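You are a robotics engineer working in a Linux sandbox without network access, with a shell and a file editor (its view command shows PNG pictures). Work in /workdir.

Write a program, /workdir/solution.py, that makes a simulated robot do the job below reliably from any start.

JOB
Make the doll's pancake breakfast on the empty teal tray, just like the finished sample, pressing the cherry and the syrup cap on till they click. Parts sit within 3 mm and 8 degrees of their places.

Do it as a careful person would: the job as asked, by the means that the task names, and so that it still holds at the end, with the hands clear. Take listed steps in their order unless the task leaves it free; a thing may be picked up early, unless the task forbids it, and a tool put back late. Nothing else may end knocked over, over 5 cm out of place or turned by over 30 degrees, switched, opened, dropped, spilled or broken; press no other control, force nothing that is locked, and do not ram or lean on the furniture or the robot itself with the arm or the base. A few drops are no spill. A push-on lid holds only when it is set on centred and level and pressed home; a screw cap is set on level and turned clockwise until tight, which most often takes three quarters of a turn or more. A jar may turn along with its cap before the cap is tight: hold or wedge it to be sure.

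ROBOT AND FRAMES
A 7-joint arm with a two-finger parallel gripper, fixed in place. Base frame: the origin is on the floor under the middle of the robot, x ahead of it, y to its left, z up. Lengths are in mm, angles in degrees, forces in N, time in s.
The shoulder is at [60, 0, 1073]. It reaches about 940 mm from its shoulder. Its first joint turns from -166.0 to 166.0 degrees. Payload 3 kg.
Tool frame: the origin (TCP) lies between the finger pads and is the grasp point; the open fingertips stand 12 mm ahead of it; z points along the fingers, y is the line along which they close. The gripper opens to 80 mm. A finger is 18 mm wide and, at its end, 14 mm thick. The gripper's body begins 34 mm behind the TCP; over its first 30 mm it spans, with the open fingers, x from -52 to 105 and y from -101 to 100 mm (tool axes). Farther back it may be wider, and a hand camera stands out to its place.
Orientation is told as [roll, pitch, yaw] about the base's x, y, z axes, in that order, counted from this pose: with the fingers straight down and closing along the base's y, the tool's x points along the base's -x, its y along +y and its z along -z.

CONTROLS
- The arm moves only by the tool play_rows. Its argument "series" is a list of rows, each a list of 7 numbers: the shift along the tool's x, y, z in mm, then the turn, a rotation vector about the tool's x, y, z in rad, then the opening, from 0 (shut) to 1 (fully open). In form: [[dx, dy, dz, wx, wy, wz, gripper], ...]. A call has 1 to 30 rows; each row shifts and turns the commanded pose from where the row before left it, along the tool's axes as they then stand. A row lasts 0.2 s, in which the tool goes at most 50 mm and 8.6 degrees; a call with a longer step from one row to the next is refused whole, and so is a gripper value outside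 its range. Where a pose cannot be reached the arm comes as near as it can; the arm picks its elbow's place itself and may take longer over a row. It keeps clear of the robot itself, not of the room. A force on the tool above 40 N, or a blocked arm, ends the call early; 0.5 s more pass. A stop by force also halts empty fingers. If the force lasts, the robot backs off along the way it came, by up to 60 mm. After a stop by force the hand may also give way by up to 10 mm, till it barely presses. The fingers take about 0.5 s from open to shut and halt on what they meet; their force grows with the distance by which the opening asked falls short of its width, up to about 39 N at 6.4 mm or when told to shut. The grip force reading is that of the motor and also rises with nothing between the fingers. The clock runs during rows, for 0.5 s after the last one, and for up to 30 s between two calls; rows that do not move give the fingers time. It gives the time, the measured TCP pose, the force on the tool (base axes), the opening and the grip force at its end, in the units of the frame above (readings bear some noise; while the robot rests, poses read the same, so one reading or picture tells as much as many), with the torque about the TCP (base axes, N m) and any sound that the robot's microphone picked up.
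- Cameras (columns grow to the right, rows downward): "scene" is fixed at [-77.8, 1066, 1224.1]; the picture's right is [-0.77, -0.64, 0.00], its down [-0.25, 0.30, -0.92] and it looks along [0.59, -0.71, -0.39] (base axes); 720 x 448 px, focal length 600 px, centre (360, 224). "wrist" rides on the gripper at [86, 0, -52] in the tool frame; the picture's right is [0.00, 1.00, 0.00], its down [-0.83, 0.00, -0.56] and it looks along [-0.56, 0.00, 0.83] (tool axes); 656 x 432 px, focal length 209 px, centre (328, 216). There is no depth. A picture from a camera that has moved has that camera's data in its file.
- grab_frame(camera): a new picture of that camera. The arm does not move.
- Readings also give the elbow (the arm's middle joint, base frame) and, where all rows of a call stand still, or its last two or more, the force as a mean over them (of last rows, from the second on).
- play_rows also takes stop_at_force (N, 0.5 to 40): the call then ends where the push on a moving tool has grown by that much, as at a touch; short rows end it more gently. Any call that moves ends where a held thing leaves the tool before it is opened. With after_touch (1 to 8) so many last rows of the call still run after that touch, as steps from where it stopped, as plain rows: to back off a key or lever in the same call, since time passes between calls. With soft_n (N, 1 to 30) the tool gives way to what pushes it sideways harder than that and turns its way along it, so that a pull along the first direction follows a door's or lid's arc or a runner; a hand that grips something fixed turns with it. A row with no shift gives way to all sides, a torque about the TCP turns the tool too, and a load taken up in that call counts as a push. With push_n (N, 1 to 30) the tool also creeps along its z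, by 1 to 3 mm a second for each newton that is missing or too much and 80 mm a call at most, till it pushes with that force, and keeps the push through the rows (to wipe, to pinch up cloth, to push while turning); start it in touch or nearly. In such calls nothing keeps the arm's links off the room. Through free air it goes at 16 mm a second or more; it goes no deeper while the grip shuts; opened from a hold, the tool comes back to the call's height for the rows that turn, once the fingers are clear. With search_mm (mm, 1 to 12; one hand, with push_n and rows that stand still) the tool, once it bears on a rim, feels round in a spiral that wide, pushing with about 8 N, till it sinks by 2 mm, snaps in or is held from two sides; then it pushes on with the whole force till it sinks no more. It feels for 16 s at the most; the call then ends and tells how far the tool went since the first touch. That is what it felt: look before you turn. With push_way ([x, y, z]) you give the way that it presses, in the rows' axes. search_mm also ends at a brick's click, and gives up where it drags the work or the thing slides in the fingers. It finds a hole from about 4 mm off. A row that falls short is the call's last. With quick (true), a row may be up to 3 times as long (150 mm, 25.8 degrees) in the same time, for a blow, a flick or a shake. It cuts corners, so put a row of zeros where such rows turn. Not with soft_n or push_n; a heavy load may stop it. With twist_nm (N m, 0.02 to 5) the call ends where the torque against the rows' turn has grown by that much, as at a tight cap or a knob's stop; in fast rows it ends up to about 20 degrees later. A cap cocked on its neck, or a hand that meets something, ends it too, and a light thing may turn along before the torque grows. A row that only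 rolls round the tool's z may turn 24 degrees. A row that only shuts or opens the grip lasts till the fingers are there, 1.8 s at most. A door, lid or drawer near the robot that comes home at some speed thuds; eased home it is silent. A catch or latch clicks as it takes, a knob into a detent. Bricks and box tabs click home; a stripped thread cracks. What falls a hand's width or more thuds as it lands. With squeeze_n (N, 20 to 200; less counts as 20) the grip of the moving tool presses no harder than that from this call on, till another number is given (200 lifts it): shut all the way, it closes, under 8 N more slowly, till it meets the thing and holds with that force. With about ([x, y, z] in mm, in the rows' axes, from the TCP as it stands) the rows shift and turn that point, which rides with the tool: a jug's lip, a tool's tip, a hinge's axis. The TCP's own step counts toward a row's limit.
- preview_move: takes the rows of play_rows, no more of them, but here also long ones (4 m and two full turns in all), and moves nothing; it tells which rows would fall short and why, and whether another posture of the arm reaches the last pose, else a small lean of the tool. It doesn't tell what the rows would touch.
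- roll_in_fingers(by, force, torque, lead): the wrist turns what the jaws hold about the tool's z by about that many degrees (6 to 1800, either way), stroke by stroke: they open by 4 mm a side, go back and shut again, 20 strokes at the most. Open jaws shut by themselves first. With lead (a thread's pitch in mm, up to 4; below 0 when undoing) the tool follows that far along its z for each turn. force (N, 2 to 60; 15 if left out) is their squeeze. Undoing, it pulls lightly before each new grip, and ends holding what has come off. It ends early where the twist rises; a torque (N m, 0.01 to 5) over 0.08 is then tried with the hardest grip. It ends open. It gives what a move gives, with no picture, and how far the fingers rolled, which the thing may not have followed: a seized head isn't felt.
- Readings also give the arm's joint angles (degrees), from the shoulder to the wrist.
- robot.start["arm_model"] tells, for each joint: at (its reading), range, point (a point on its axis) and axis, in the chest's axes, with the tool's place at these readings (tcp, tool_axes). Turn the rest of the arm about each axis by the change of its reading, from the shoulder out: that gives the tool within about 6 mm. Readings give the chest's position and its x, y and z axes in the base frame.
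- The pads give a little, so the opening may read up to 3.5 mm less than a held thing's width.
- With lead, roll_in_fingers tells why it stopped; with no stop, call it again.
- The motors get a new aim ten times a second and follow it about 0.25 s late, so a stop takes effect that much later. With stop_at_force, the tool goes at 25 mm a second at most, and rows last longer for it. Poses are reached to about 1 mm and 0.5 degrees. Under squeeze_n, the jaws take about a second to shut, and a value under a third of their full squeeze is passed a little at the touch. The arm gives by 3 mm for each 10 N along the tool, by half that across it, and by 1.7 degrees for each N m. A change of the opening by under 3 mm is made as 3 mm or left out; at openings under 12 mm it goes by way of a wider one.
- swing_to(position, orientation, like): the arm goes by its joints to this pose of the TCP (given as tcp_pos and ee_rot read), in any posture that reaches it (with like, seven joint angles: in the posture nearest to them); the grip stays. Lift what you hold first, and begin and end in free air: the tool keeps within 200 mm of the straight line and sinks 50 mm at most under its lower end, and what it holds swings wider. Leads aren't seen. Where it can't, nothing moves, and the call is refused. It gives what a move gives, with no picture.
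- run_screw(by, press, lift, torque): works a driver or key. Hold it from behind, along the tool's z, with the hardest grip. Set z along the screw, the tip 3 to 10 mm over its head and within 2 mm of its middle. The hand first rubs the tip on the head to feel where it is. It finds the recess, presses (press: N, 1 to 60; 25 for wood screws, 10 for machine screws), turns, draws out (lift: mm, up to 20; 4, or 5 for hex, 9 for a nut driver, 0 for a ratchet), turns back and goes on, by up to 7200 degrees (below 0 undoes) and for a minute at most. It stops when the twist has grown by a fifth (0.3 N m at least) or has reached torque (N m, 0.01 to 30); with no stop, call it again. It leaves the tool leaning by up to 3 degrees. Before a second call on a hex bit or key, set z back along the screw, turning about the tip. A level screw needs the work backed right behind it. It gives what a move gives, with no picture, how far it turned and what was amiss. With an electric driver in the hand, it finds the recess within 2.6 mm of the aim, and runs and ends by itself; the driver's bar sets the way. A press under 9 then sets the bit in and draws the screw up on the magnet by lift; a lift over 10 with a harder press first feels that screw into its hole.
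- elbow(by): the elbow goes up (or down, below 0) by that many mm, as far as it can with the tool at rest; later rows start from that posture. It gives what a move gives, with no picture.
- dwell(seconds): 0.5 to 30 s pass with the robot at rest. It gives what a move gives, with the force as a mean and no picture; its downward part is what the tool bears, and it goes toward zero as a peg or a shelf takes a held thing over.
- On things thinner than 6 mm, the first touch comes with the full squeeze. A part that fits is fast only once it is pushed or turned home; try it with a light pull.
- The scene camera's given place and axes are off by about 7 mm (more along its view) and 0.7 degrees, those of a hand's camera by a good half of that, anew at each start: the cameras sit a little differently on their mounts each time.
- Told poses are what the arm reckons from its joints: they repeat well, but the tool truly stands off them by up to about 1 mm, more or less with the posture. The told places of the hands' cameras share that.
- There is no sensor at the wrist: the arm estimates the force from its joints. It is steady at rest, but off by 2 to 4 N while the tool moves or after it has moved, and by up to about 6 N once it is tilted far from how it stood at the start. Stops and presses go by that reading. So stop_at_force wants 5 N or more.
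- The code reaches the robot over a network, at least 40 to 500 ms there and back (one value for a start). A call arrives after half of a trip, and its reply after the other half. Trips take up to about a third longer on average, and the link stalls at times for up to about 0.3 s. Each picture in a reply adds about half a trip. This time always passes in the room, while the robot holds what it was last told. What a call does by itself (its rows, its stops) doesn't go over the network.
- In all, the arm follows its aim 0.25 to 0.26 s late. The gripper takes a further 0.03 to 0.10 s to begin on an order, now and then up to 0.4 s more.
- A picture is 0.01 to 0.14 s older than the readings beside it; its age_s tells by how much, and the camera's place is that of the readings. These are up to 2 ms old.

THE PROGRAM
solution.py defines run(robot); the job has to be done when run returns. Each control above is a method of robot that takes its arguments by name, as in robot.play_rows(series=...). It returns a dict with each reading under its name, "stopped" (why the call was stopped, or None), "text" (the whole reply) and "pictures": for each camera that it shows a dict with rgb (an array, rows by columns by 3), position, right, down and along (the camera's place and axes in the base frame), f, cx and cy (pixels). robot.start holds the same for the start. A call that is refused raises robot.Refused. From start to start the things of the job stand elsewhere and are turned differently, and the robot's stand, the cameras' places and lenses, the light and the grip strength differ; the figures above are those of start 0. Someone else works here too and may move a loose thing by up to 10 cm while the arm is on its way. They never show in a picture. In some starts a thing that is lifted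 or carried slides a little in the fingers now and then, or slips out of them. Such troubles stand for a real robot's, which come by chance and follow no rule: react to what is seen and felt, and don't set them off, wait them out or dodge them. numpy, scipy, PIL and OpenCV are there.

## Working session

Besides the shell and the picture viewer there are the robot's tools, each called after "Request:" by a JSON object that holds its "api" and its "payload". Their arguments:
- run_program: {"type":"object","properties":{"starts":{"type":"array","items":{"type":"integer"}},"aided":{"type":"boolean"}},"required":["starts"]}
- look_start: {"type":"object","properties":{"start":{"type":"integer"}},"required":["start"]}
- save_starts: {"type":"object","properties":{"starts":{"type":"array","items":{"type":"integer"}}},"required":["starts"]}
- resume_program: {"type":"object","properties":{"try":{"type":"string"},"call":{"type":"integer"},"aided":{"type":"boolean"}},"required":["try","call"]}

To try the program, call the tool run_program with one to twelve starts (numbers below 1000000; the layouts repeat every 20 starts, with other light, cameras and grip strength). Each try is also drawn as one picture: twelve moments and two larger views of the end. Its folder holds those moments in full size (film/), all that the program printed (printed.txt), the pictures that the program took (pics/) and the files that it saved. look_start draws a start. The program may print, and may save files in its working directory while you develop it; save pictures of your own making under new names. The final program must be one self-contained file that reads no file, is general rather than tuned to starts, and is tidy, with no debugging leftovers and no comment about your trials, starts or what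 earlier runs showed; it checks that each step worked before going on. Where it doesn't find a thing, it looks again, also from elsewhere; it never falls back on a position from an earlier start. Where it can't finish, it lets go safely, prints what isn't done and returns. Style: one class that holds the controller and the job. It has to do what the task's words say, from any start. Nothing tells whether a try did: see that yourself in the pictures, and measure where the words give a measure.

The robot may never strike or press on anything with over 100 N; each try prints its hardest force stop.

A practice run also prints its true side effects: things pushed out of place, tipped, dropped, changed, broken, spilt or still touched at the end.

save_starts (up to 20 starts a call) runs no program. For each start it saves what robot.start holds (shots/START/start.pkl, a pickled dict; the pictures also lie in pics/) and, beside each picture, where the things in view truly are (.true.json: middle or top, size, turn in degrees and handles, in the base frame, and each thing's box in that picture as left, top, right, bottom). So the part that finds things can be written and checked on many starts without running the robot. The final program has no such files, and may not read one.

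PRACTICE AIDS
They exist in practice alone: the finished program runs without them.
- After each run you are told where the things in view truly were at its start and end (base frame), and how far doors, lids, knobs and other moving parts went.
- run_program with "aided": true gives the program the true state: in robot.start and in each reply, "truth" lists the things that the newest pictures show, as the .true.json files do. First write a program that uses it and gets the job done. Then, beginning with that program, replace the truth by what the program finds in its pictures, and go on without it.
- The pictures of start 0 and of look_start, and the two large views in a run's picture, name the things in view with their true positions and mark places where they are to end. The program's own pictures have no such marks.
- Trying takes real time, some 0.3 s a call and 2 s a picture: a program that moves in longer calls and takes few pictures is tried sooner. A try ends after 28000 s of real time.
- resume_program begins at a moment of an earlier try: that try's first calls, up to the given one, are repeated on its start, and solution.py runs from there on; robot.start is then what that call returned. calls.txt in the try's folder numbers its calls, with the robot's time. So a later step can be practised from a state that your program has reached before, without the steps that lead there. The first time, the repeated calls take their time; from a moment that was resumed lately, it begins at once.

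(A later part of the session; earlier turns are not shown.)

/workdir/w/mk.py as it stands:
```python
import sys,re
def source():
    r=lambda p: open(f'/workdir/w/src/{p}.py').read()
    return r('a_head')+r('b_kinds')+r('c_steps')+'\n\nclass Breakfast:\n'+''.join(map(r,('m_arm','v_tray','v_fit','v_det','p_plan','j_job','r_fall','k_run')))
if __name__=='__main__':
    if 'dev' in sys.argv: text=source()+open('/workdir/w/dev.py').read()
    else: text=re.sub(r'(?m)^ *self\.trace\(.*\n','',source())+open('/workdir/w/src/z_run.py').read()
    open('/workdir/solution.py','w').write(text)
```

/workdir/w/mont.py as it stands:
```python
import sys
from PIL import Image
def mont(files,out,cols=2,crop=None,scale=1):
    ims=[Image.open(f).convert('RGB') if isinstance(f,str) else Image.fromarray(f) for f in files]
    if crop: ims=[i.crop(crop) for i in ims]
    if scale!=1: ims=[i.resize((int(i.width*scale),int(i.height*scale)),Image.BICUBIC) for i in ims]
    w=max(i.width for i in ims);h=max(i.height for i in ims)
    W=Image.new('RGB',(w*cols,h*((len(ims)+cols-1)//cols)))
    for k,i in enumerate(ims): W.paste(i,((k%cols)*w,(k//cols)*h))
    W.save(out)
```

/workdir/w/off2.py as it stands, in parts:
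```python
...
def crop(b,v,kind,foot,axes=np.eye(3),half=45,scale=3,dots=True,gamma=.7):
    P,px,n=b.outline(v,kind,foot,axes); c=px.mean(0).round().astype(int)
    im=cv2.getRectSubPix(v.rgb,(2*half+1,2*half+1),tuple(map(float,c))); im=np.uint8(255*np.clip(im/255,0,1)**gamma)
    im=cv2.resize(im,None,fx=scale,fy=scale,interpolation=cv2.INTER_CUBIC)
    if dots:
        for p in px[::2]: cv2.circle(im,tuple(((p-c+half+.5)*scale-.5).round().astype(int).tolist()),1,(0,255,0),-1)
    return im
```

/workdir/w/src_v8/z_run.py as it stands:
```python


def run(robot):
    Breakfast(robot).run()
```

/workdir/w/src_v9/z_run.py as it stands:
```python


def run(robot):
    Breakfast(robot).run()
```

View /workdir/w/a.png

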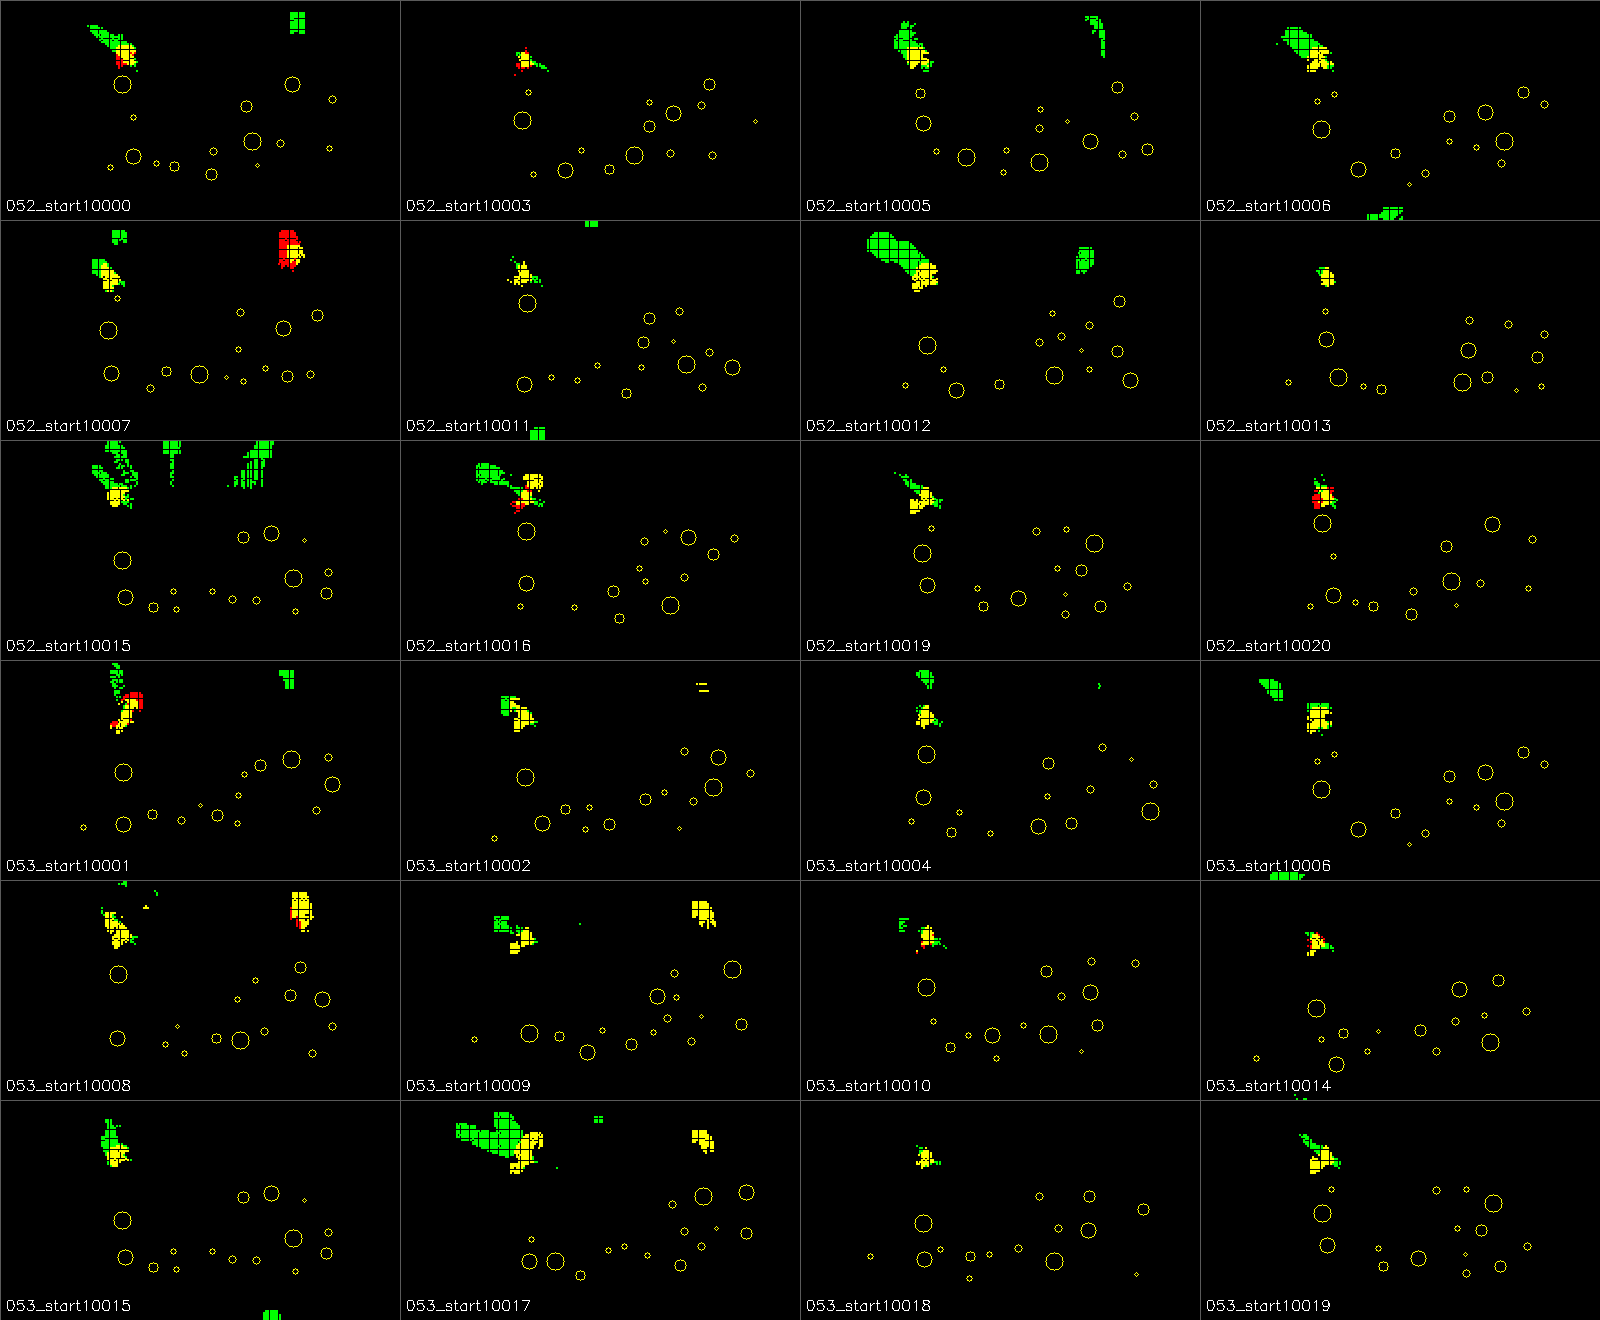

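```bash
cd /workdir/w; cp -r src src_v10; python mk.py; python -m py_compile ../solution.py; python lint.py; awk 'length>120' ../solution.py | wc -l; grep -c "trace" ../solution.py; cp ../solution.py final_b.py
```

```text
0
0
```

Request:
{"api": "run_program", "payload": {"starts": [20000,20030,20051,20072,20093,20114,20135,20156,20177,20198,20219,20225]}}

```text
start 20000: the program ran to its end; ended at 675 s after 415 calls; force stops 1, the hardest at 40 N; side effects: none; picture: runs/054_start20000/film.png
truly, at the start (base frame, mm): doll breakfast tray middle [558.0, 474.0, 799.0], turned -45.0 degrees; large foam pancake middle [490.0, 646.0, 764.0], turned -106.0 degrees; large foam pancake middle [628.0, 289.0, 764.0], turned -2.0 degrees; medium foam pancake middle [815.0, 321.0, 764.0], turned -119.0 degrees; medium foam pancake middle [374.0, 487.0, 764.0], turned -23.0 degrees; small foam pancake middle [683.0, 366.0, 764.0], turned -90.0 degrees; small foam pancake middle [488.0, 303.0, 764.0], turned -147.0 degrees; foam cream swirl middle [431.0, 390.0, 765.0], turned 100.0 degrees; toy strawberry middle [404.0, 432.0, 770.0], turned 134.0 degrees; toy strawberry middle [450.0, 563.0, 770.0], turned -163.0 degrees; toy strawberry middle [762.0, 129.0, 770.0], turned 131.0 degrees; doll egg cup middle [678.0, 230.0, 770.0], turned 130.0 degrees; toy egg middle [591.0, 235.0, 771.0], turned -69.0 degrees; toy juice tumbler middle [862.0, 215.0, 776.0], turned 95.0 degrees; toy syrup bottle middle [535.0, 343.0, 781.0], turned 75.0 degrees; toy cherry middle [309.0, 511.0, 768.0], turned 112.0 degrees
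truly, at the end (base frame, mm): doll breakfast tray middle [558.0, 474.0, 799.0], turned -45.0 degrees; large foam pancake middle [519.0, 513.0, 777.0], turned -131.0 degrees; large foam pancake middle [519.0, 513.0, 785.0], turned 53.0 degrees; medium foam pancake middle [519.0, 513.0, 793.0], turned -133.0 degrees; medium foam pancake middle [519.0, 513.0, 801.0], turned -3.0 degrees; small foam pancake middle [519.0, 513.0, 809.0], turned -42.0 degrees; small foam pancake middle [519.0, 513.0, 817.0], turned -103.0 degrees; foam cream swirl middle [519.0, 513.0, 826.0], turned 138.0 degrees; toy strawberry middle [587.0, 384.0, 781.0], turned -24.0 degrees; toy strawberry middle [561.0, 410.0, 781.0], turned 26.0 degrees; toy strawberry middle [536.0, 435.0, 781.0], turned -66.0 degrees; doll egg cup middle [595.0, 441.0, 779.0], turned -165.0 degrees; toy egg middle [593.0, 441.0, 791.0], turned -167.0 degrees; toy juice tumbler middle [645.0, 443.0, 785.0], turned -108.0 degrees; toy syrup bottle middle [598.0, 492.0, 790.0], turned -46.0 degrees; toy cherry middle [519.0, 513.0, 840.0], turned 132.0 degrees
the strawberry does not show clearly
The breakfast is made.

start 20030: the program ran to its end; ended at 899 s after 531 calls; force stops 0; side effects: none; picture: runs/054_start20030/film.png
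truly, at the start (base frame, mm): doll breakfast tray middle [411.0, 406.0, 799.0], turned -46.0 degrees; large foam pancake middle [308.0, 527.0, 764.0], turned -125.0 degrees; large foam pancake middle [447.0, 202.0, 764.0], turned -19.0 degrees; medium foam pancake middle [608.0, 199.0, 764.0], turned -28.0 degrees; medium foam pancake middle [339.0, 309.0, 764.0], turned -66.0 degrees; small foam pancake middle [555.0, 124.0, 764.0], turned -70.0 degrees; small foam pancake middle [564.0, 324.0, 764.0], turned 91.0 degrees; foam cream swirl middle [237.0, 368.0, 765.0], turned 118.0 degrees; toy strawberry middle [295.0, 356.0, 770.0], turned -105.0 degrees; toy strawberry middle [417.0, 266.0, 770.0], turned 66.0 degrees; toy strawberry middle [256.0, 448.0, 770.0], turned 37.0 degrees; doll egg cup middle [747.0, 166.0, 770.0], turned 11.0 degrees; toy egg middle [475.0, 107.0, 771.0], turned -69.0 degrees; toy juice tumbler middle [668.0, 256.0, 776.0], turned -65.0 degrees; toy syrup bottle middle [545.0, 247.0, 781.0], turned 177.0 degrees; toy cherry middle [302.0, 258.0, 768.0], turned -48.0 degrees
truly, at the end (base frame, mm): doll breakfast tray middle [411.0, 406.0, 799.0], turned -46.0 degrees; large foam pancake middle [373.0, 445.0, 777.0], turned -108.0 degrees; large foam pancake middle [373.0, 445.0, 785.0], turned 34.0 degrees; medium foam pancake middle [373.0, 446.0, 793.0], turned 33.0 degrees; medium foam pancake middle [372.0, 445.0, 801.0], turned -44.0 degrees; small foam pancake middle [372.0, 446.0, 809.0], turned -13.0 degrees; small foam pancake middle [373.0, 445.0, 817.0], turned 118.0 degrees; foam cream swirl middle [373.0, 445.0, 826.0], turned 138.0 degrees; toy strawberry middle [414.0, 341.0, 781.0], turned 106.0 degrees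; toy strawberry middle [389.0, 367.0, 781.0], turned -152.0 degrees; toy strawberry middle [438.0, 315.0, 781.0], turned -99.0 degrees; doll egg cup middle [447.0, 371.0, 779.0], turned 81.0 degrees; toy egg middle [447.0, 371.0, 791.0], turned -164.0 degrees; toy juice tumbler middle [498.0, 373.0, 785.0], turned -115.0 degrees; toy syrup bottle middle [452.0, 422.0, 790.0], turned -45.0 degrees; toy cherry middle [373.0, 445.0, 840.0], turned -16.0 degrees
the syrup bottle does not show clearly
the syrup bottle does not go onto its seat
the bottle's label faces the wrong way
the tumbler does not show clearly
the tumbler is not where it was seen
The breakfast is made.

start 20051: the program ran to its end; ended at 966 s after 548 calls; force stops 0; side effects: none; picture: runs/054_start20051/film.png
truly, at the start (base frame, mm): doll breakfast tray middle [348.0, 463.0, 799.0], turned -44.0 degrees; large foam pancake middle [288.0, 623.0, 764.0], turned 139.0 degrees; large foam pancake middle [481.0, 208.0, 764.0], turned 123.0 degrees; medium foam pancake middle [565.0, 114.0, 764.0], turned 150.0 degrees; medium foam pancake middle [129.0, 473.0, 764.0], turned 131.0 degrees; small foam pancake middle [495.0, 366.0, 764.0], turned -34.0 degrees; small foam pancake middle [439.0, 330.0, 764.0], turned 47.0 degrees; foam cream swirl middle [310.0, 265.0, 765.0], turned 119.0 degrees; toy strawberry middle [240.0, 383.0, 770.0], turned 165.0 degrees; toy strawberry middle [388.0, 285.0, 770.0], turned -93.0 degrees; toy strawberry middle [306.0, 373.0, 770.0], turned 36.0 degrees; doll egg cup middle [546.0, 187.0, 770.0], turned -125.0 degrees; toy egg middle [498.0, 276.0, 771.0], turned 168.0 degrees; toy juice tumbler middle [567.0, 321.0, 776.0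], turned 103.0 degrees; toy syrup bottle middle [468.0, 134.0, 781.0], turned 126.0 degrees; toy cherry middle [196.0, 437.0, 768.0], turned 6.0 degrees
truly, at the end (base frame, mm): doll breakfast tray middle [348.0, 463.0, 799.0], turned -44.0 degrees; large foam pancake middle [308.0, 502.0, 785.0], turned 176.0 degrees; large foam pancake middle [308.0, 501.0, 777.0], turned 179.0 degrees; medium foam pancake middle [308.0, 501.0, 793.0], turned -138.0 degrees; medium foam pancake middle [308.0, 501.0, 801.0], turned 135.0 degrees; small foam pancake middle [308.0, 502.0, 817.0], turned 9.0 degrees; small foam pancake middle [308.0, 502.0, 809.0], turned 81.0 degrees; foam cream swirl middle [308.0, 502.0, 826.0], turned 159.0 degrees; toy strawberry middle [378.0, 374.0, 781.0], turned 11.0 degrees; toy strawberry middle [326.0, 424.0, 781.0], turned 90.0 degrees; toy strawberry middle [352.0, 399.0, 781.0], turned -74.0 degrees; doll egg cup middle [385.0, 430.0, 779.0], turned 159.0 degrees; toy egg middle [385.0, 430.0, 791.0], turned 58.0 degrees; toy juice tumbler middle [435.0, 433.0, 785.0], turned 14.0 degrees; toy syrup bottle middle [386.0, 480.0, 790.0], turned -45.0 degrees; toy cherry middle [308.0, 502.0, 840.0], turned 42.0 degrees
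the bottle's label faces the wrong way
the egg cup does not go onto its seat
the egg cup does not go onto its seat
the egg cup does not go onto its seat
the egg cup does not go onto its seat
The breakfast is made.

start 20072: the program ran to its end; ended at 891 s after 503 calls; force stops 0; side effects: none; picture: runs/054_start20072/film.png
truly, at the start (base frame, mm): doll breakfast tray middle [589.0, 439.0, 799.0], turned -46.0 degrees; large foam pancake middle [453.0, 523.0, 764.0], turned -45.0 degrees; large foam pancake middle [631.0, 221.0, 764.0], turned -4.0 degrees; medium foam pancake middle [762.0, 62.0, 764.0], turned 142.0 degrees; medium foam pancake middle [420.0, 385.0, 764.0], turned 145.0 degrees; small foam pancake middle [898.0, 230.0, 764.0], turned -65.0 degrees; small foam pancake middle [796.0, 143.0, 764.0], turned -24.0 degrees; foam cream swirl middle [511.0, 312.0, 765.0], turned 61.0 degrees; toy strawberry middle [437.0, 448.0, 770.0], turned -6.0 degrees; toy strawberry middle [749.0, 340.0, 770.0], turned -151.0 degrees; toy strawberry middle [708.0, 163.0, 770.0], turned 99.0 degrees; doll egg cup middle [719.0, 279.0, 770.0], turned -125.0 degrees; toy egg middle [730.0, 213.0, 771.0], turned -70.0 degrees; toy juice tumbler middle [667.0, 311.0, 776.0], turned 37.0 degrees; toy syrup bottle middle [795.0, 244.0, 781.0], turned -90.0 degrees; toy cherry middle [334.0, 493.0, 768.0], turned -134.0 degrees
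truly, at the end (base frame, mm): doll breakfast tray middle [588.0, 439.0, 799.0], turned -46.0 degrees; large foam pancake middle [550.0, 479.0, 785.0], turned -40.0 degrees; large foam pancake middle [550.0, 479.0, 777.0], turned 53.0 degrees; medium foam pancake middle [550.0, 479.0, 793.0], turned -144.0 degrees; medium foam pancake middle [550.0, 479.0, 801.0], turned -169.0 degrees; small foam pancake middle [550.0, 479.0, 817.0], turned -126.0 degrees; small foam pancake middle [550.0, 478.0, 809.0], turned 48.0 degrees; foam cream swirl middle [550.0, 479.0, 826.0], turned 107.0 degrees; toy strawberry middle [615.0, 349.0, 781.0], turned -143.0 degrees; toy strawberry middle [591.0, 375.0, 781.0], turned 78.0 degrees; toy strawberry middle [565.0, 400.0, 781.0], turned -97.0 degrees; doll egg cup middle [624.0, 404.0, 779.0], turned -168.0 degrees; toy egg middle [625.0, 404.0, 791.0], turned -166.0 degrees; toy juice tumbler middle [675.0, 407.0, 785.0], turned -77.0 degrees; toy syrup bottle middle [628.0, 454.0, 790.0], turned -45.0 degrees; toy cherry middle [550.0, 479.0, 840.0], turned -116.0 degrees
the syrup bottle does not go onto its seat
the bottle's label faces the wrong way
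the bottle's label faces the wrong way
The breakfast is made.

start 20093: the program ran to its end; ended at 724 s after 436 calls; force stops 0; side effects: none; picture: runs/054_start20093/film.png
truly, at the start (base frame, mm): doll breakfast tray middle [454.0, 442.0, 799.0], turned -45.0 degrees; large foam pancake middle [275.0, 441.0, 764.0], turned -27.0 degrees; large foam pancake middle [504.0, 197.0, 764.0], turned -37.0 degrees; medium foam pancake middle [576.0, 246.0, 764.0], turned -148.0 degrees; medium foam pancake middle [326.0, 537.0, 764.0], turned 149.0 degrees; small foam pancake middle [561.0, 157.0, 764.0], turned 140.0 degrees; small foam pancake middle [694.0, 102.0, 764.0], turned -95.0 degrees; foam cream swirl middle [335.0, 339.0, 765.0], turned -138.0 degrees; toy strawberry middle [306.0, 376.0, 770.0], turned 19.0 degrees; toy strawberry middle [375.0, 593.0, 770.0], turned -6.0 degrees; toy strawberry middle [649.0, 39.0, 770.0], turned 161.0 degrees; doll egg cup middle [701.0, 220.0, 770.0], turned 92.0 degrees; toy egg middle [592.0, 78.0, 771.0], turned -159.0 degrees; toy juice tumbler middle [753.0, 133.0, 776.0], turned -42.0 degrees; toy syrup bottle middle [634.0, 301.0, 781.0], turned -93.0 degrees; toy cherry middle [170.0, 526.0, 768.0], turned -103.0 degrees
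truly, at the end (base frame, mm): doll breakfast tray middle [454.0, 442.0, 799.0], turned -45.0 degrees; large foam pancake middle [414.0, 481.0, 785.0], turned -13.0 degrees; large foam pancake middle [415.0, 481.0, 777.0], turned 2.0 degrees; medium foam pancake middle [414.0, 481.0, 793.0], turned -90.0 degrees; medium foam pancake middle [415.0, 481.0, 801.0], turned 166.0 degrees; small foam pancake middle [415.0, 481.0, 809.0], turned -161.0 degrees; small foam pancake middle [415.0, 481.0, 817.0], turned -15.0 degrees; foam cream swirl middle [415.0, 481.0, 826.0], turned -105.0 degrees; toy strawberry middle [431.0, 403.0, 781.0], turned 145.0 degrees; toy strawberry middle [483.0, 352.0, 781.0], turned -157.0 degrees; toy strawberry middle [458.0, 378.0, 781.0], turned 61.0 degrees; doll egg cup middle [490.0, 408.0, 779.0], turned 56.0 degrees; toy egg middle [490.0, 409.0, 791.0], turned 115.0 degrees; toy juice tumbler middle [541.0, 412.0, 785.0], turned -114.0 degrees; toy syrup bottle middle [494.0, 459.0, 790.0], turned -47.0 degrees; toy cherry middle [415.0, 481.0, 840.0], turned -102.0 degrees
The breakfast is made.

start 20114: the program ran to its end; ended at 791 s after 419 calls; force stops 0; side effects: none; picture: runs/054_start20114/film.png
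truly, at the start (base frame, mm): doll breakfast tray middle [537.0, 70.0, 799.0], turned -92.0 degrees; large foam pancake middle [497.0, 258.0, 764.0], turned -91.0 degrees; large foam pancake middle [388.0, -209.0, 764.0], turned -151.0 degrees; medium foam pancake middle [534.0, -132.0, 764.0], turned -53.0 degrees; medium foam pancake middle [343.0, 208.0, 764.0], turned 109.0 degrees; small foam pancake middle [553.0, -237.0, 764.0], turned -129.0 degrees; small foam pancake middle [428.0, -20.0, 764.0], turned -91.0 degrees; foam cream swirl middle [426.0, 186.0, 765.0], turned 20.0 degrees; toy strawberry middle [412.0, 246.0, 770.0], turned -39.0 degrees; toy strawberry middle [375.0, 124.0, 770.0], turned 147.0 degrees; toy strawberry middle [462.0, -196.0, 770.0], turned -103.0 degrees; doll egg cup middle [468.0, -308.0, 770.0], turned 52.0 degrees; toy egg middle [430.0, 93.0, 771.0], turned -144.0 degrees; toy juice tumbler middle [369.0, -61.0, 776.0], turned -105.0 degrees; toy syrup bottle middle [447.0, -117.0, 781.0], turned 82.0 degrees; toy cherry middle [367.0, 425.0, 768.0], turned 52.0 degrees
truly, at the end (base frame, mm): doll breakfast tray middle [537.0, 70.0, 799.0], turned -92.0 degrees; large foam pancake middle [539.0, 125.0, 785.0], turned -86.0 degrees; large foam pancake middle [539.0, 125.0, 777.0], turned -86.0 degrees; medium foam pancake middle [539.0, 125.0, 801.0], turned -5.0 degrees; medium foam pancake middle [539.0, 125.0, 793.0], turned 108.0 degrees; small foam pancake middle [539.0, 125.0, 817.0], turned -74.0 degrees; small foam pancake middle [539.0, 125.0, 809.0], turned -55.0 degrees; foam cream swirl middle [539.0, 125.0, 826.0], turned 8.0 degrees; toy strawberry middle [491.0, -12.0, 781.0], turned 151.0 degrees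; toy strawberry middle [493.0, 60.0, 781.0], turned -126.0 degrees; toy strawberry middle [493.0, 24.0, 781.0], turned 154.0 degrees; doll egg cup middle [538.0, 20.0, 779.0], turned 127.0 degrees; toy egg middle [538.0, 20.0, 791.0], turned 79.0 degrees; toy juice tumbler middle [574.0, -15.0, 785.0], turned 160.0 degrees; toy syrup bottle middle [577.0, 53.0, 790.0], turned -90.0 degrees; toy cherry middle [539.0, 125.0, 840.0], turned 32.0 degrees
The breakfast is made.

start 20135: the program ran to its end; ended at 718 s after 457 calls; force stops 0; side effects: none; picture: runs/054_start20135/film.png
truly, at the start (base frame, mm): doll breakfast tray middle [541.0, 488.0, 799.0], turned -43.0 degrees; large foam pancake middle [402.0, 585.0, 764.0], turned 177.0 degrees; large foam pancake middle [702.0, 234.0, 764.0], turned -5.0 degrees; medium foam pancake middle [743.0, 362.0, 764.0], turned 161.0 degrees; medium foam pancake middle [338.0, 506.0, 764.0], turned 22.0 degrees; small foam pancake middle [739.0, 143.0, 764.0], turned -132.0 degrees; small foam pancake middle [680.0, 406.0, 764.0], turned 71.0 degrees; foam cream swirl middle [375.0, 435.0, 765.0], turned -92.0 degrees; toy strawberry middle [520.0, 356.0, 770.0], turned -61.0 degrees; toy strawberry middle [646.0, 163.0, 770.0], turned 94.0 degrees; toy strawberry middle [417.0, 390.0, 770.0], turned -118.0 degrees; doll egg cup middle [545.0, 306.0, 770.0], turned 91.0 degrees; toy egg middle [794.0, 287.0, 771.0], turned 50.0 degrees; toy juice tumbler middle [590.0, 260.0, 776.0], turned -135.0 degrees; toy syrup bottle middle [782.0, 179.0, 781.0], turned 82.0 degrees; toy cherry middle [444.0, 430.0, 768.0], turned -153.0 degrees
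truly, at the end (base frame, mm): doll breakfast tray middle [540.0, 488.0, 799.0], turned -43.0 degrees; large foam pancake middle [500.0, 526.0, 785.0], turned -154.0 degrees; large foam pancake middle [499.0, 526.0, 777.0], turned 57.0 degrees; medium foam pancake middle [500.0, 526.0, 801.0], turned -148.0 degrees; medium foam pancake middle [500.0, 526.0, 793.0], turned 47.0 degrees; small foam pancake middle [500.0, 525.0, 809.0], turned -64.0 degrees; small foam pancake middle [500.0, 526.0, 817.0], turned 102.0 degrees; foam cream swirl middle [500.0, 526.0, 826.0], turned -65.0 degrees; toy strawberry middle [519.0, 448.0, 781.0], turned 74.0 degrees; toy strawberry middle [572.0, 399.0, 781.0], turned -33.0 degrees; toy strawberry middle [546.0, 424.0, 781.0], turned 108.0 degrees; doll egg cup middle [577.0, 455.0, 779.0], turned 118.0 degrees; toy egg middle [577.0, 455.0, 791.0], turned -133.0 degrees; toy juice tumbler middle [629.0, 460.0, 785.0], turned 143.0 degrees; toy syrup bottle middle [579.0, 507.0, 790.0], turned -43.0 degrees; toy cherry middle [500.0, 526.0, 840.0], turned -115.0 degrees
the bottle's label faces the wrong way
the fingers missed the egg cup
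the egg cup is not where it was seen
The breakfast is made.

start 20156: the program ran to its end; ended at 728 s after 420 calls; force stops 0; side effects: none; picture: runs/054_start20156/film.png
truly, at the start (base frame, mm): doll breakfast tray middle [417.0, 544.0, 799.0], turned -45.0 degrees; large foam pancake middle [342.0, 695.0, 764.0], turned -122.0 degrees; large foam pancake middle [477.0, 277.0, 764.0], turned 46.0 degrees; medium foam pancake middle [639.0, 374.0, 764.0], turned 74.0 degrees; medium foam pancake middle [244.0, 595.0, 764.0], turned 60.0 degrees; small foam pancake middle [395.0, 413.0, 764.0], turned 177.0 degrees; small foam pancake middle [655.0, 293.0, 764.0], turned 118.0 degrees; foam cream swirl middle [354.0, 352.0, 765.0], turned 59.0 degrees; toy strawberry middle [473.0, 371.0, 770.0], turned 22.0 degrees; toy strawberry middle [487.0, 409.0, 770.0], turned 139.0 degrees; toy strawberry middle [289.0, 457.0, 770.0], turned -130.0 degrees; doll egg cup middle [725.0, 284.0, 770.0], turned 154.0 degrees; toy egg middle [608.0, 429.0, 771.0], turned 174.0 degrees; toy juice tumbler middle [556.0, 304.0, 776.0], turned 16.0 degrees; toy syrup bottle middle [548.0, 451.0, 781.0], turned 162.0 degrees; toy cherry middle [188.0, 562.0, 768.0], turned -126.0 degrees
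truly, at the end (base frame, mm): doll breakfast tray middle [417.0, 545.0, 799.0], turned -45.0 degrees; large foam pancake middle [378.0, 584.0, 785.0], turned -132.0 degrees; large foam pancake middle [379.0, 583.0, 777.0], turned 95.0 degrees; medium foam pancake middle [378.0, 584.0, 793.0], turned 120.0 degrees; medium foam pancake middle [378.0, 584.0, 801.0], turned 56.0 degrees; small foam pancake middle [378.0, 584.0, 817.0], turned -136.0 degrees; small foam pancake middle [378.0, 584.0, 809.0], turned 173.0 degrees; foam cream swirl middle [378.0, 584.0, 826.0], turned 89.0 degrees; toy strawberry middle [395.0, 506.0, 781.0], turned 164.0 degrees; toy strawberry middle [421.0, 481.0, 781.0], turned -2.0 degrees; toy strawberry middle [447.0, 455.0, 781.0], turned 68.0 degrees; doll egg cup middle [453.0, 511.0, 779.0], turned 113.0 degrees; toy egg middle [454.0, 511.0, 791.0], turned 59.0 degrees; toy juice tumbler middle [505.0, 514.0, 785.0], turned -76.0 degrees; toy syrup bottle middle [457.0, 562.0, 790.0], turned -43.0 degrees; toy cherry middle [378.0, 584.0, 840.0], turned -122.0 degrees
The breakfast is made.

start 20177: the program ran to its end; ended at 714 s after 438 calls; force stops 0; side effects: none; picture: runs/054_start20177/film.png
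truly, at the start (base frame, mm): doll breakfast tray middle [488.0, 474.0, 799.0], turned -45.0 degrees; large foam pancake middle [336.0, 434.0, 764.0], turned -132.0 degrees; large foam pancake middle [742.0, 276.0, 764.0], turned -144.0 degrees; medium foam pancake middle [830.0, 201.0, 764.0], turned 55.0 degrees; medium foam pancake middle [285.0, 484.0, 764.0], turned -47.0 degrees; small foam pancake middle [752.0, 124.0, 764.0], turned 18.0 degrees; small foam pancake middle [566.0, 189.0, 764.0], turned -76.0 degrees; foam cream swirl middle [356.0, 360.0, 765.0], turned 40.0 degrees; toy strawberry middle [457.0, 355.0, 770.0], turned 163.0 degrees; toy strawberry middle [522.0, 270.0, 770.0], turned -177.0 degrees; toy strawberry middle [496.0, 331.0, 770.0], turned 168.0 degrees; doll egg cup middle [642.0, 184.0, 770.0], turned -23.0 degrees; toy egg middle [704.0, 189.0, 771.0], turned 44.0 degrees; toy juice tumbler middle [667.0, 320.0, 776.0], turned 104.0 degrees; toy syrup bottle middle [638.0, 246.0, 781.0], turned 37.0 degrees; toy cherry middle [332.0, 524.0, 768.0], turned 101.0 degrees
truly, at the end (base frame, mm): doll breakfast tray middle [488.0, 474.0, 799.0], turned -45.0 degrees; large foam pancake middle [449.0, 513.0, 785.0], turned -106.0 degrees; large foam pancake middle [449.0, 513.0, 777.0], turned -97.0 degrees; medium foam pancake middle [449.0, 513.0, 801.0], turned 45.0 degrees; medium foam pancake middle [449.0, 513.0, 793.0], turned -30.0 degrees; small foam pancake middle [449.0, 513.0, 809.0], turned 84.0 degrees; small foam pancake middle [449.0, 513.0, 817.0], turned -14.0 degrees; foam cream swirl middle [449.0, 513.0, 826.0], turned 74.0 degrees; toy strawberry middle [492.0, 409.0, 781.0], turned 90.0 degrees;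 toy strawberry middle [466.0, 434.0, 781.0], turned -17.0 degrees; toy strawberry middle [517.0, 384.0, 781.0], turned 30.0 degrees; doll egg cup middle [525.0, 440.0, 779.0], turned -57.0 degrees; toy egg middle [526.0, 440.0, 791.0], turned -46.0 degrees; toy juice tumbler middle [576.0, 443.0, 785.0], turned -77.0 degrees; toy syrup bottle middle [528.0, 491.0, 790.0], turned -48.0 degrees; toy cherry middle [449.0, 513.0, 840.0], turned 108.0 degrees
the tumbler does not go onto its seat
The breakfast is made.

start 20198: the program ran to its end; ended at 675 s after 418 calls; force stops 0; side effects: none; picture: runs/054_start20198/film.png
truly, at the start (base frame, mm): doll breakfast tray middle [346.0, 474.0, 799.0], turned -45.0 degrees; large foam pancake middle [206.0, 568.0, 764.0], turned -39.0 degrees; large foam pancake middle [382.0, 245.0, 764.0], turned -72.0 degrees; medium foam pancake middle [507.0, 239.0, 764.0], turned -174.0 degrees; medium foam pancake middle [138.0, 499.0, 764.0], turned -45.0 degrees; small foam pancake middle [652.0, 173.0, 764.0], turned 46.0 degrees; small foam pancake middle [574.0, 302.0, 764.0], turned 63.0 degrees; foam cream swirl middle [233.0, 415.0, 765.0], turned 81.0 degrees; toy strawberry middle [188.0, 485.0, 770.0], turned 37.0 degrees; toy strawberry middle [272.0, 383.0, 770.0], turned 130.0 degrees; toy strawberry middle [187.0, 376.0, 770.0], turned -150.0 degrees; doll egg cup middle [452.0, 301.0, 770.0], turned 55.0 degrees; toy egg middle [513.0, 64.0, 771.0], turned 109.0 degrees; toy juice tumbler middle [338.0, 340.0, 776.0], turned 169.0 degrees; toy syrup bottle middle [478.0, 397.0, 781.0], turned -39.0 degrees; toy cherry middle [39.0, 606.0, 768.0], turned 75.0 degrees
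truly, at the end (base frame, mm): doll breakfast tray middle [346.0, 474.0, 799.0], turned -45.0 degrees; large foam pancake middle [307.0, 513.0, 785.0], turned -26.0 degrees; large foam pancake middle [307.0, 513.0, 777.0], turned -36.0 degrees; medium foam pancake middle [307.0, 513.0, 801.0], turned -125.0 degrees; medium foam pancake middle [307.0, 513.0, 793.0], turned -46.0 degrees; small foam pancake middle [307.0, 513.0, 817.0], turned 119.0 degrees; small foam pancake middle [307.0, 513.0, 809.0], turned 101.0 degrees; foam cream swirl middle [307.0, 513.0, 826.0], turned 92.0 degrees; toy strawberry middle [376.0, 385.0, 781.0], turned -158.0 degrees; toy strawberry middle [324.0, 435.0, 781.0], turned -108.0 degrees; toy strawberry middle [350.0, 410.0, 781.0], turned 54.0 degrees; doll egg cup middle [383.0, 441.0, 779.0], turned 1.0 degrees; toy egg middle [384.0, 441.0, 791.0], turned 25.0 degrees; toy juice tumbler middle [435.0, 443.0, 785.0], turned 73.0 degrees; toy syrup bottle middle [385.0, 491.0, 790.0], turned -45.0 degrees; toy cherry middle [307.0, 513.0, 840.0], turned 60.0 degrees
The breakfast is made.

start 20219: the program ran to its end; ended at 673 s after 410 calls; force stops 0; side effects: none; picture: runs/054_start20219/film.png
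truly, at the start (base frame, mm): doll breakfast tray middle [453.0, 297.0, 799.0], turned -45.0 degrees; large foam pancake middle [328.0, 412.0, 764.0], turned -28.0 degrees; large foam pancake middle [674.0, 102.0, 764.0], turned -179.0 degrees; medium foam pancake middle [426.0, 142.0, 764.0], turned 157.0 degrees; medium foam pancake middle [276.0, 341.0, 764.0], turned -47.0 degrees; small foam pancake middle [598.0, 76.0, 764.0], turned 133.0 degrees; small foam pancake middle [566.0, -31.0, 764.0], turned 60.0 degrees; foam cream swirl middle [344.0, 194.0, 765.0], turned 62.0 degrees; toy strawberry middle [648.0, 183.0, 770.0], turned 116.0 degrees; toy strawberry middle [556.0, 126.0, 770.0], turned 178.0 degrees; toy strawberry middle [366.0, 238.0, 770.0], turned 168.0 degrees; doll egg cup middle [486.0, 22.0, 770.0], turned -89.0 degrees; toy egg middle [523.0, 60.0, 771.0], turned -142.0 degrees; toy juice tumbler middle [589.0, 235.0, 776.0], turned 143.0 degrees; toy syrup bottle middle [655.0, -44.0, 781.0], turned 32.0 degrees; toy cherry middle [391.0, 442.0, 768.0], turned 169.0 degrees
truly, at the end (base frame, mm): doll breakfast tray middle [452.0, 297.0, 799.0], turned -45.0 degrees; large foam pancake middle [413.0, 336.0, 785.0], turned -3.0 degrees; large foam pancake middle [413.0, 336.0, 777.0], turned -88.0 degrees; medium foam pancake middle [413.0, 336.0, 793.0], turned -138.0 degrees; medium foam pancake middle [413.0, 336.0, 801.0], turned -32.0 degrees; small foam pancake middle [413.0, 336.0, 817.0], turned -145.0 degrees; small foam pancake middle [413.0, 336.0, 809.0], turned 145.0 degrees; foam cream swirl middle [413.0, 336.0, 826.0], turned 106.0 degrees; toy strawberry middle [431.0, 259.0, 781.0], turned -74.0 degrees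; toy strawberry middle [456.0, 233.0, 781.0], turned 47.0 degrees; toy strawberry middle [481.0, 208.0, 781.0], turned 27.0 degrees; doll egg cup middle [489.0, 264.0, 779.0], turned -109.0 degrees; toy egg middle [489.0, 264.0, 791.0], turned 132.0 degrees; toy juice tumbler middle [539.0, 267.0, 785.0], turned 14.0 degrees; toy syrup bottle middle [491.0, 314.0, 790.0], turned -43.0 degrees; toy cherry middle [413.0, 336.0, 840.0], turned -136.0 degrees
The breakfast is made.

start 20225: the program ran to its end; ended at 920 s after 463 calls; force stops 0; side effects: none; picture: runs/054_start20225/film.png
truly, at the start (base frame, mm): doll breakfast tray middle [577.0, 457.0, 799.0], turned -45.0 degrees; large foam pancake middle [454.0, 404.0, 764.0], turned -66.0 degrees; large foam pancake middle [584.0, 254.0, 764.0], turned -50.0 degrees; medium foam pancake middle [722.0, 197.0, 764.0], turned -125.0 degrees; medium foam pancake middle [436.0, 549.0, 764.0], turned 0.0 degrees; small foam pancake middle [876.0, 252.0, 764.0], turned -84.0 degrees; small foam pancake middle [816.0, 76.0, 764.0], turned -14.0 degrees; foam cream swirl middle [486.0, 614.0, 765.0], turned -72.0 degrees; toy strawberry middle [497.0, 304.0, 770.0], turned 166.0 degrees; toy strawberry middle [687.0, 354.0, 770.0], turned -28.0 degrees; toy strawberry middle [544.0, 340.0, 770.0], turned -31.0 degrees; doll egg cup middle [853.0, 163.0, 770.0], turned 121.0 degrees; toy egg middle [715.0, 281.0, 771.0], turned 80.0 degrees; toy juice tumbler middle [758.0, 113.0, 776.0], turned 179.0 degrees; toy syrup bottle middle [648.0, 321.0, 781.0], turned -91.0 degrees; toy cherry middle [407.0, 473.0, 768.0], turned 34.0 degrees
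truly, at the end (base frame, mm): doll breakfast tray middle [577.0, 458.0, 799.0], turned -45.0 degrees; large foam pancake middle [538.0, 497.0, 785.0], turned -32.0 degrees; large foam pancake middle [538.0, 496.0, 777.0], turned -5.0 degrees; medium foam pancake middle [538.0, 497.0, 793.0], turned -62.0 degrees; medium foam pancake middle [538.0, 497.0, 801.0], turned 8.0 degrees; small foam pancake middle [538.0, 496.0, 817.0], turned -132.0 degrees; small foam pancake middle [538.0, 496.0, 809.0], turned 59.0 degrees; foam cream swirl middle [538.0, 496.0, 826.0], turned -102.0 degrees; toy strawberry middle [607.0, 368.0, 781.0], turned 25.0 degrees; toy strawberry middle [556.0, 418.0, 781.0], turned 93.0 degrees; toy strawberry middle [581.0, 393.0, 781.0], turned -165.0 degrees; doll egg cup middle [615.0, 424.0, 779.0], turned -113.0 degrees; toy egg middle [614.0, 425.0, 791.0], turned -22.0 degrees; toy juice tumbler middle [664.0, 427.0, 785.0], turned 111.0 degrees; toy syrup bottle middle [618.0, 475.0, 790.0], turned -44.0 degrees; toy cherry middle [538.0, 496.0, 840.0], turned 90.0 degrees
the syrup bottle does not go onto its seat
the bottle's label faces the wrong way
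The breakfast is made.
```

```bash
cd /workdir/runs/054_start20000; grep -v "s play_rows$\|s grab_frame$" calls.txt; cat printed.txt; cd /workdir/w; python - <<'EOF'
from PIL import Image
import glob
from mont import mont
import numpy as np
ims=[np.array(Image.open(f).convert('RGB').crop((640,600,1280,1000)).resize((480,300))) for f in sorted(glob.glob('../runs/054_*/film.png'))]
mont(ims,'a.png',cols=3)
print(sorted(glob.glob('../runs/054_start20000/film/*')))
EOF
```

```text
41 100.9 s elbow
137 256.2 s elbow
179 322.8 s elbow
210 370.8 s elbow
the strawberry does not show clearly
The breakfast is made.
['../runs/054_start20000/film/00_0s.png', '../runs/054_start20000/film/01_25s.png', '../runs/054_start20000/film/02_53s.png', '../runs/054_start20000/film/03_107s.png', '../runs/054_start20000/film/04_142s.png', '../runs/054_start20000/film/05_181s.png', '../runs/054_start20000/film/06_227s.png', '../runs/054_start20000/film/07_286s.png', '../runs/054_start20000/film/08_353s.png', '../runs/054_start20000/film/09_444s.png', '../runs/054_start20000/film/10_551s.png', '../runs/054_start20000/film/11_675s.png']
```

View /workdir/runs/054_start20000/film.png

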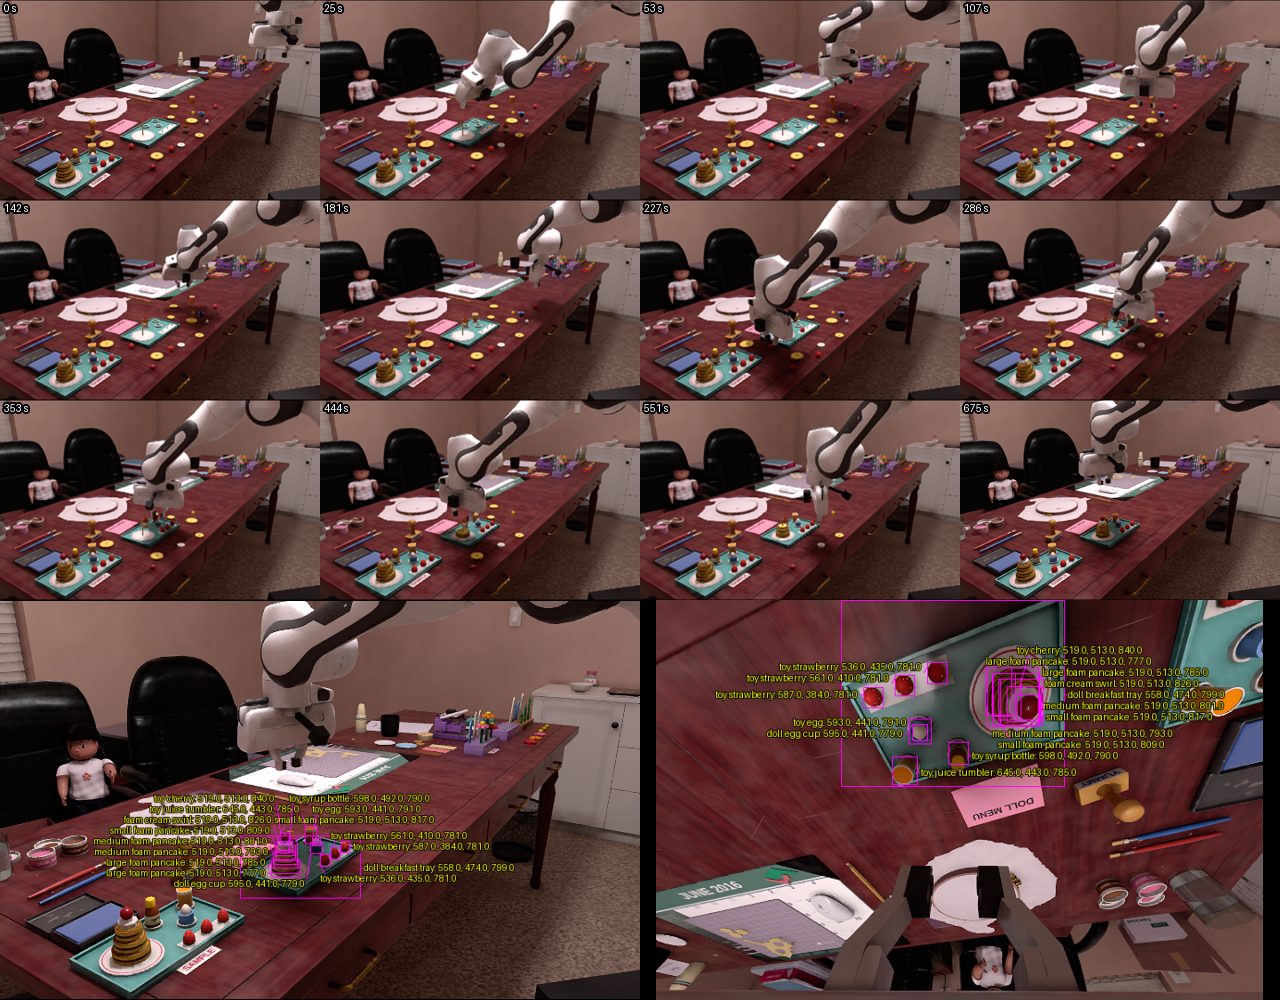

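```bash
cd /workdir; cmp solution.py w/final_b.py && echo same; wc solution.py; ls runs | tail -15
```

```text
same
 1315  8521 72135 solution.py
053_start10017
053_start10018
053_start10019
054_start20000
054_start20030
054_start20051
054_start20072
054_start20093
054_start20114
054_start20135
054_start20156
054_start20177
054_start20198
054_start20219
054_start20225
```

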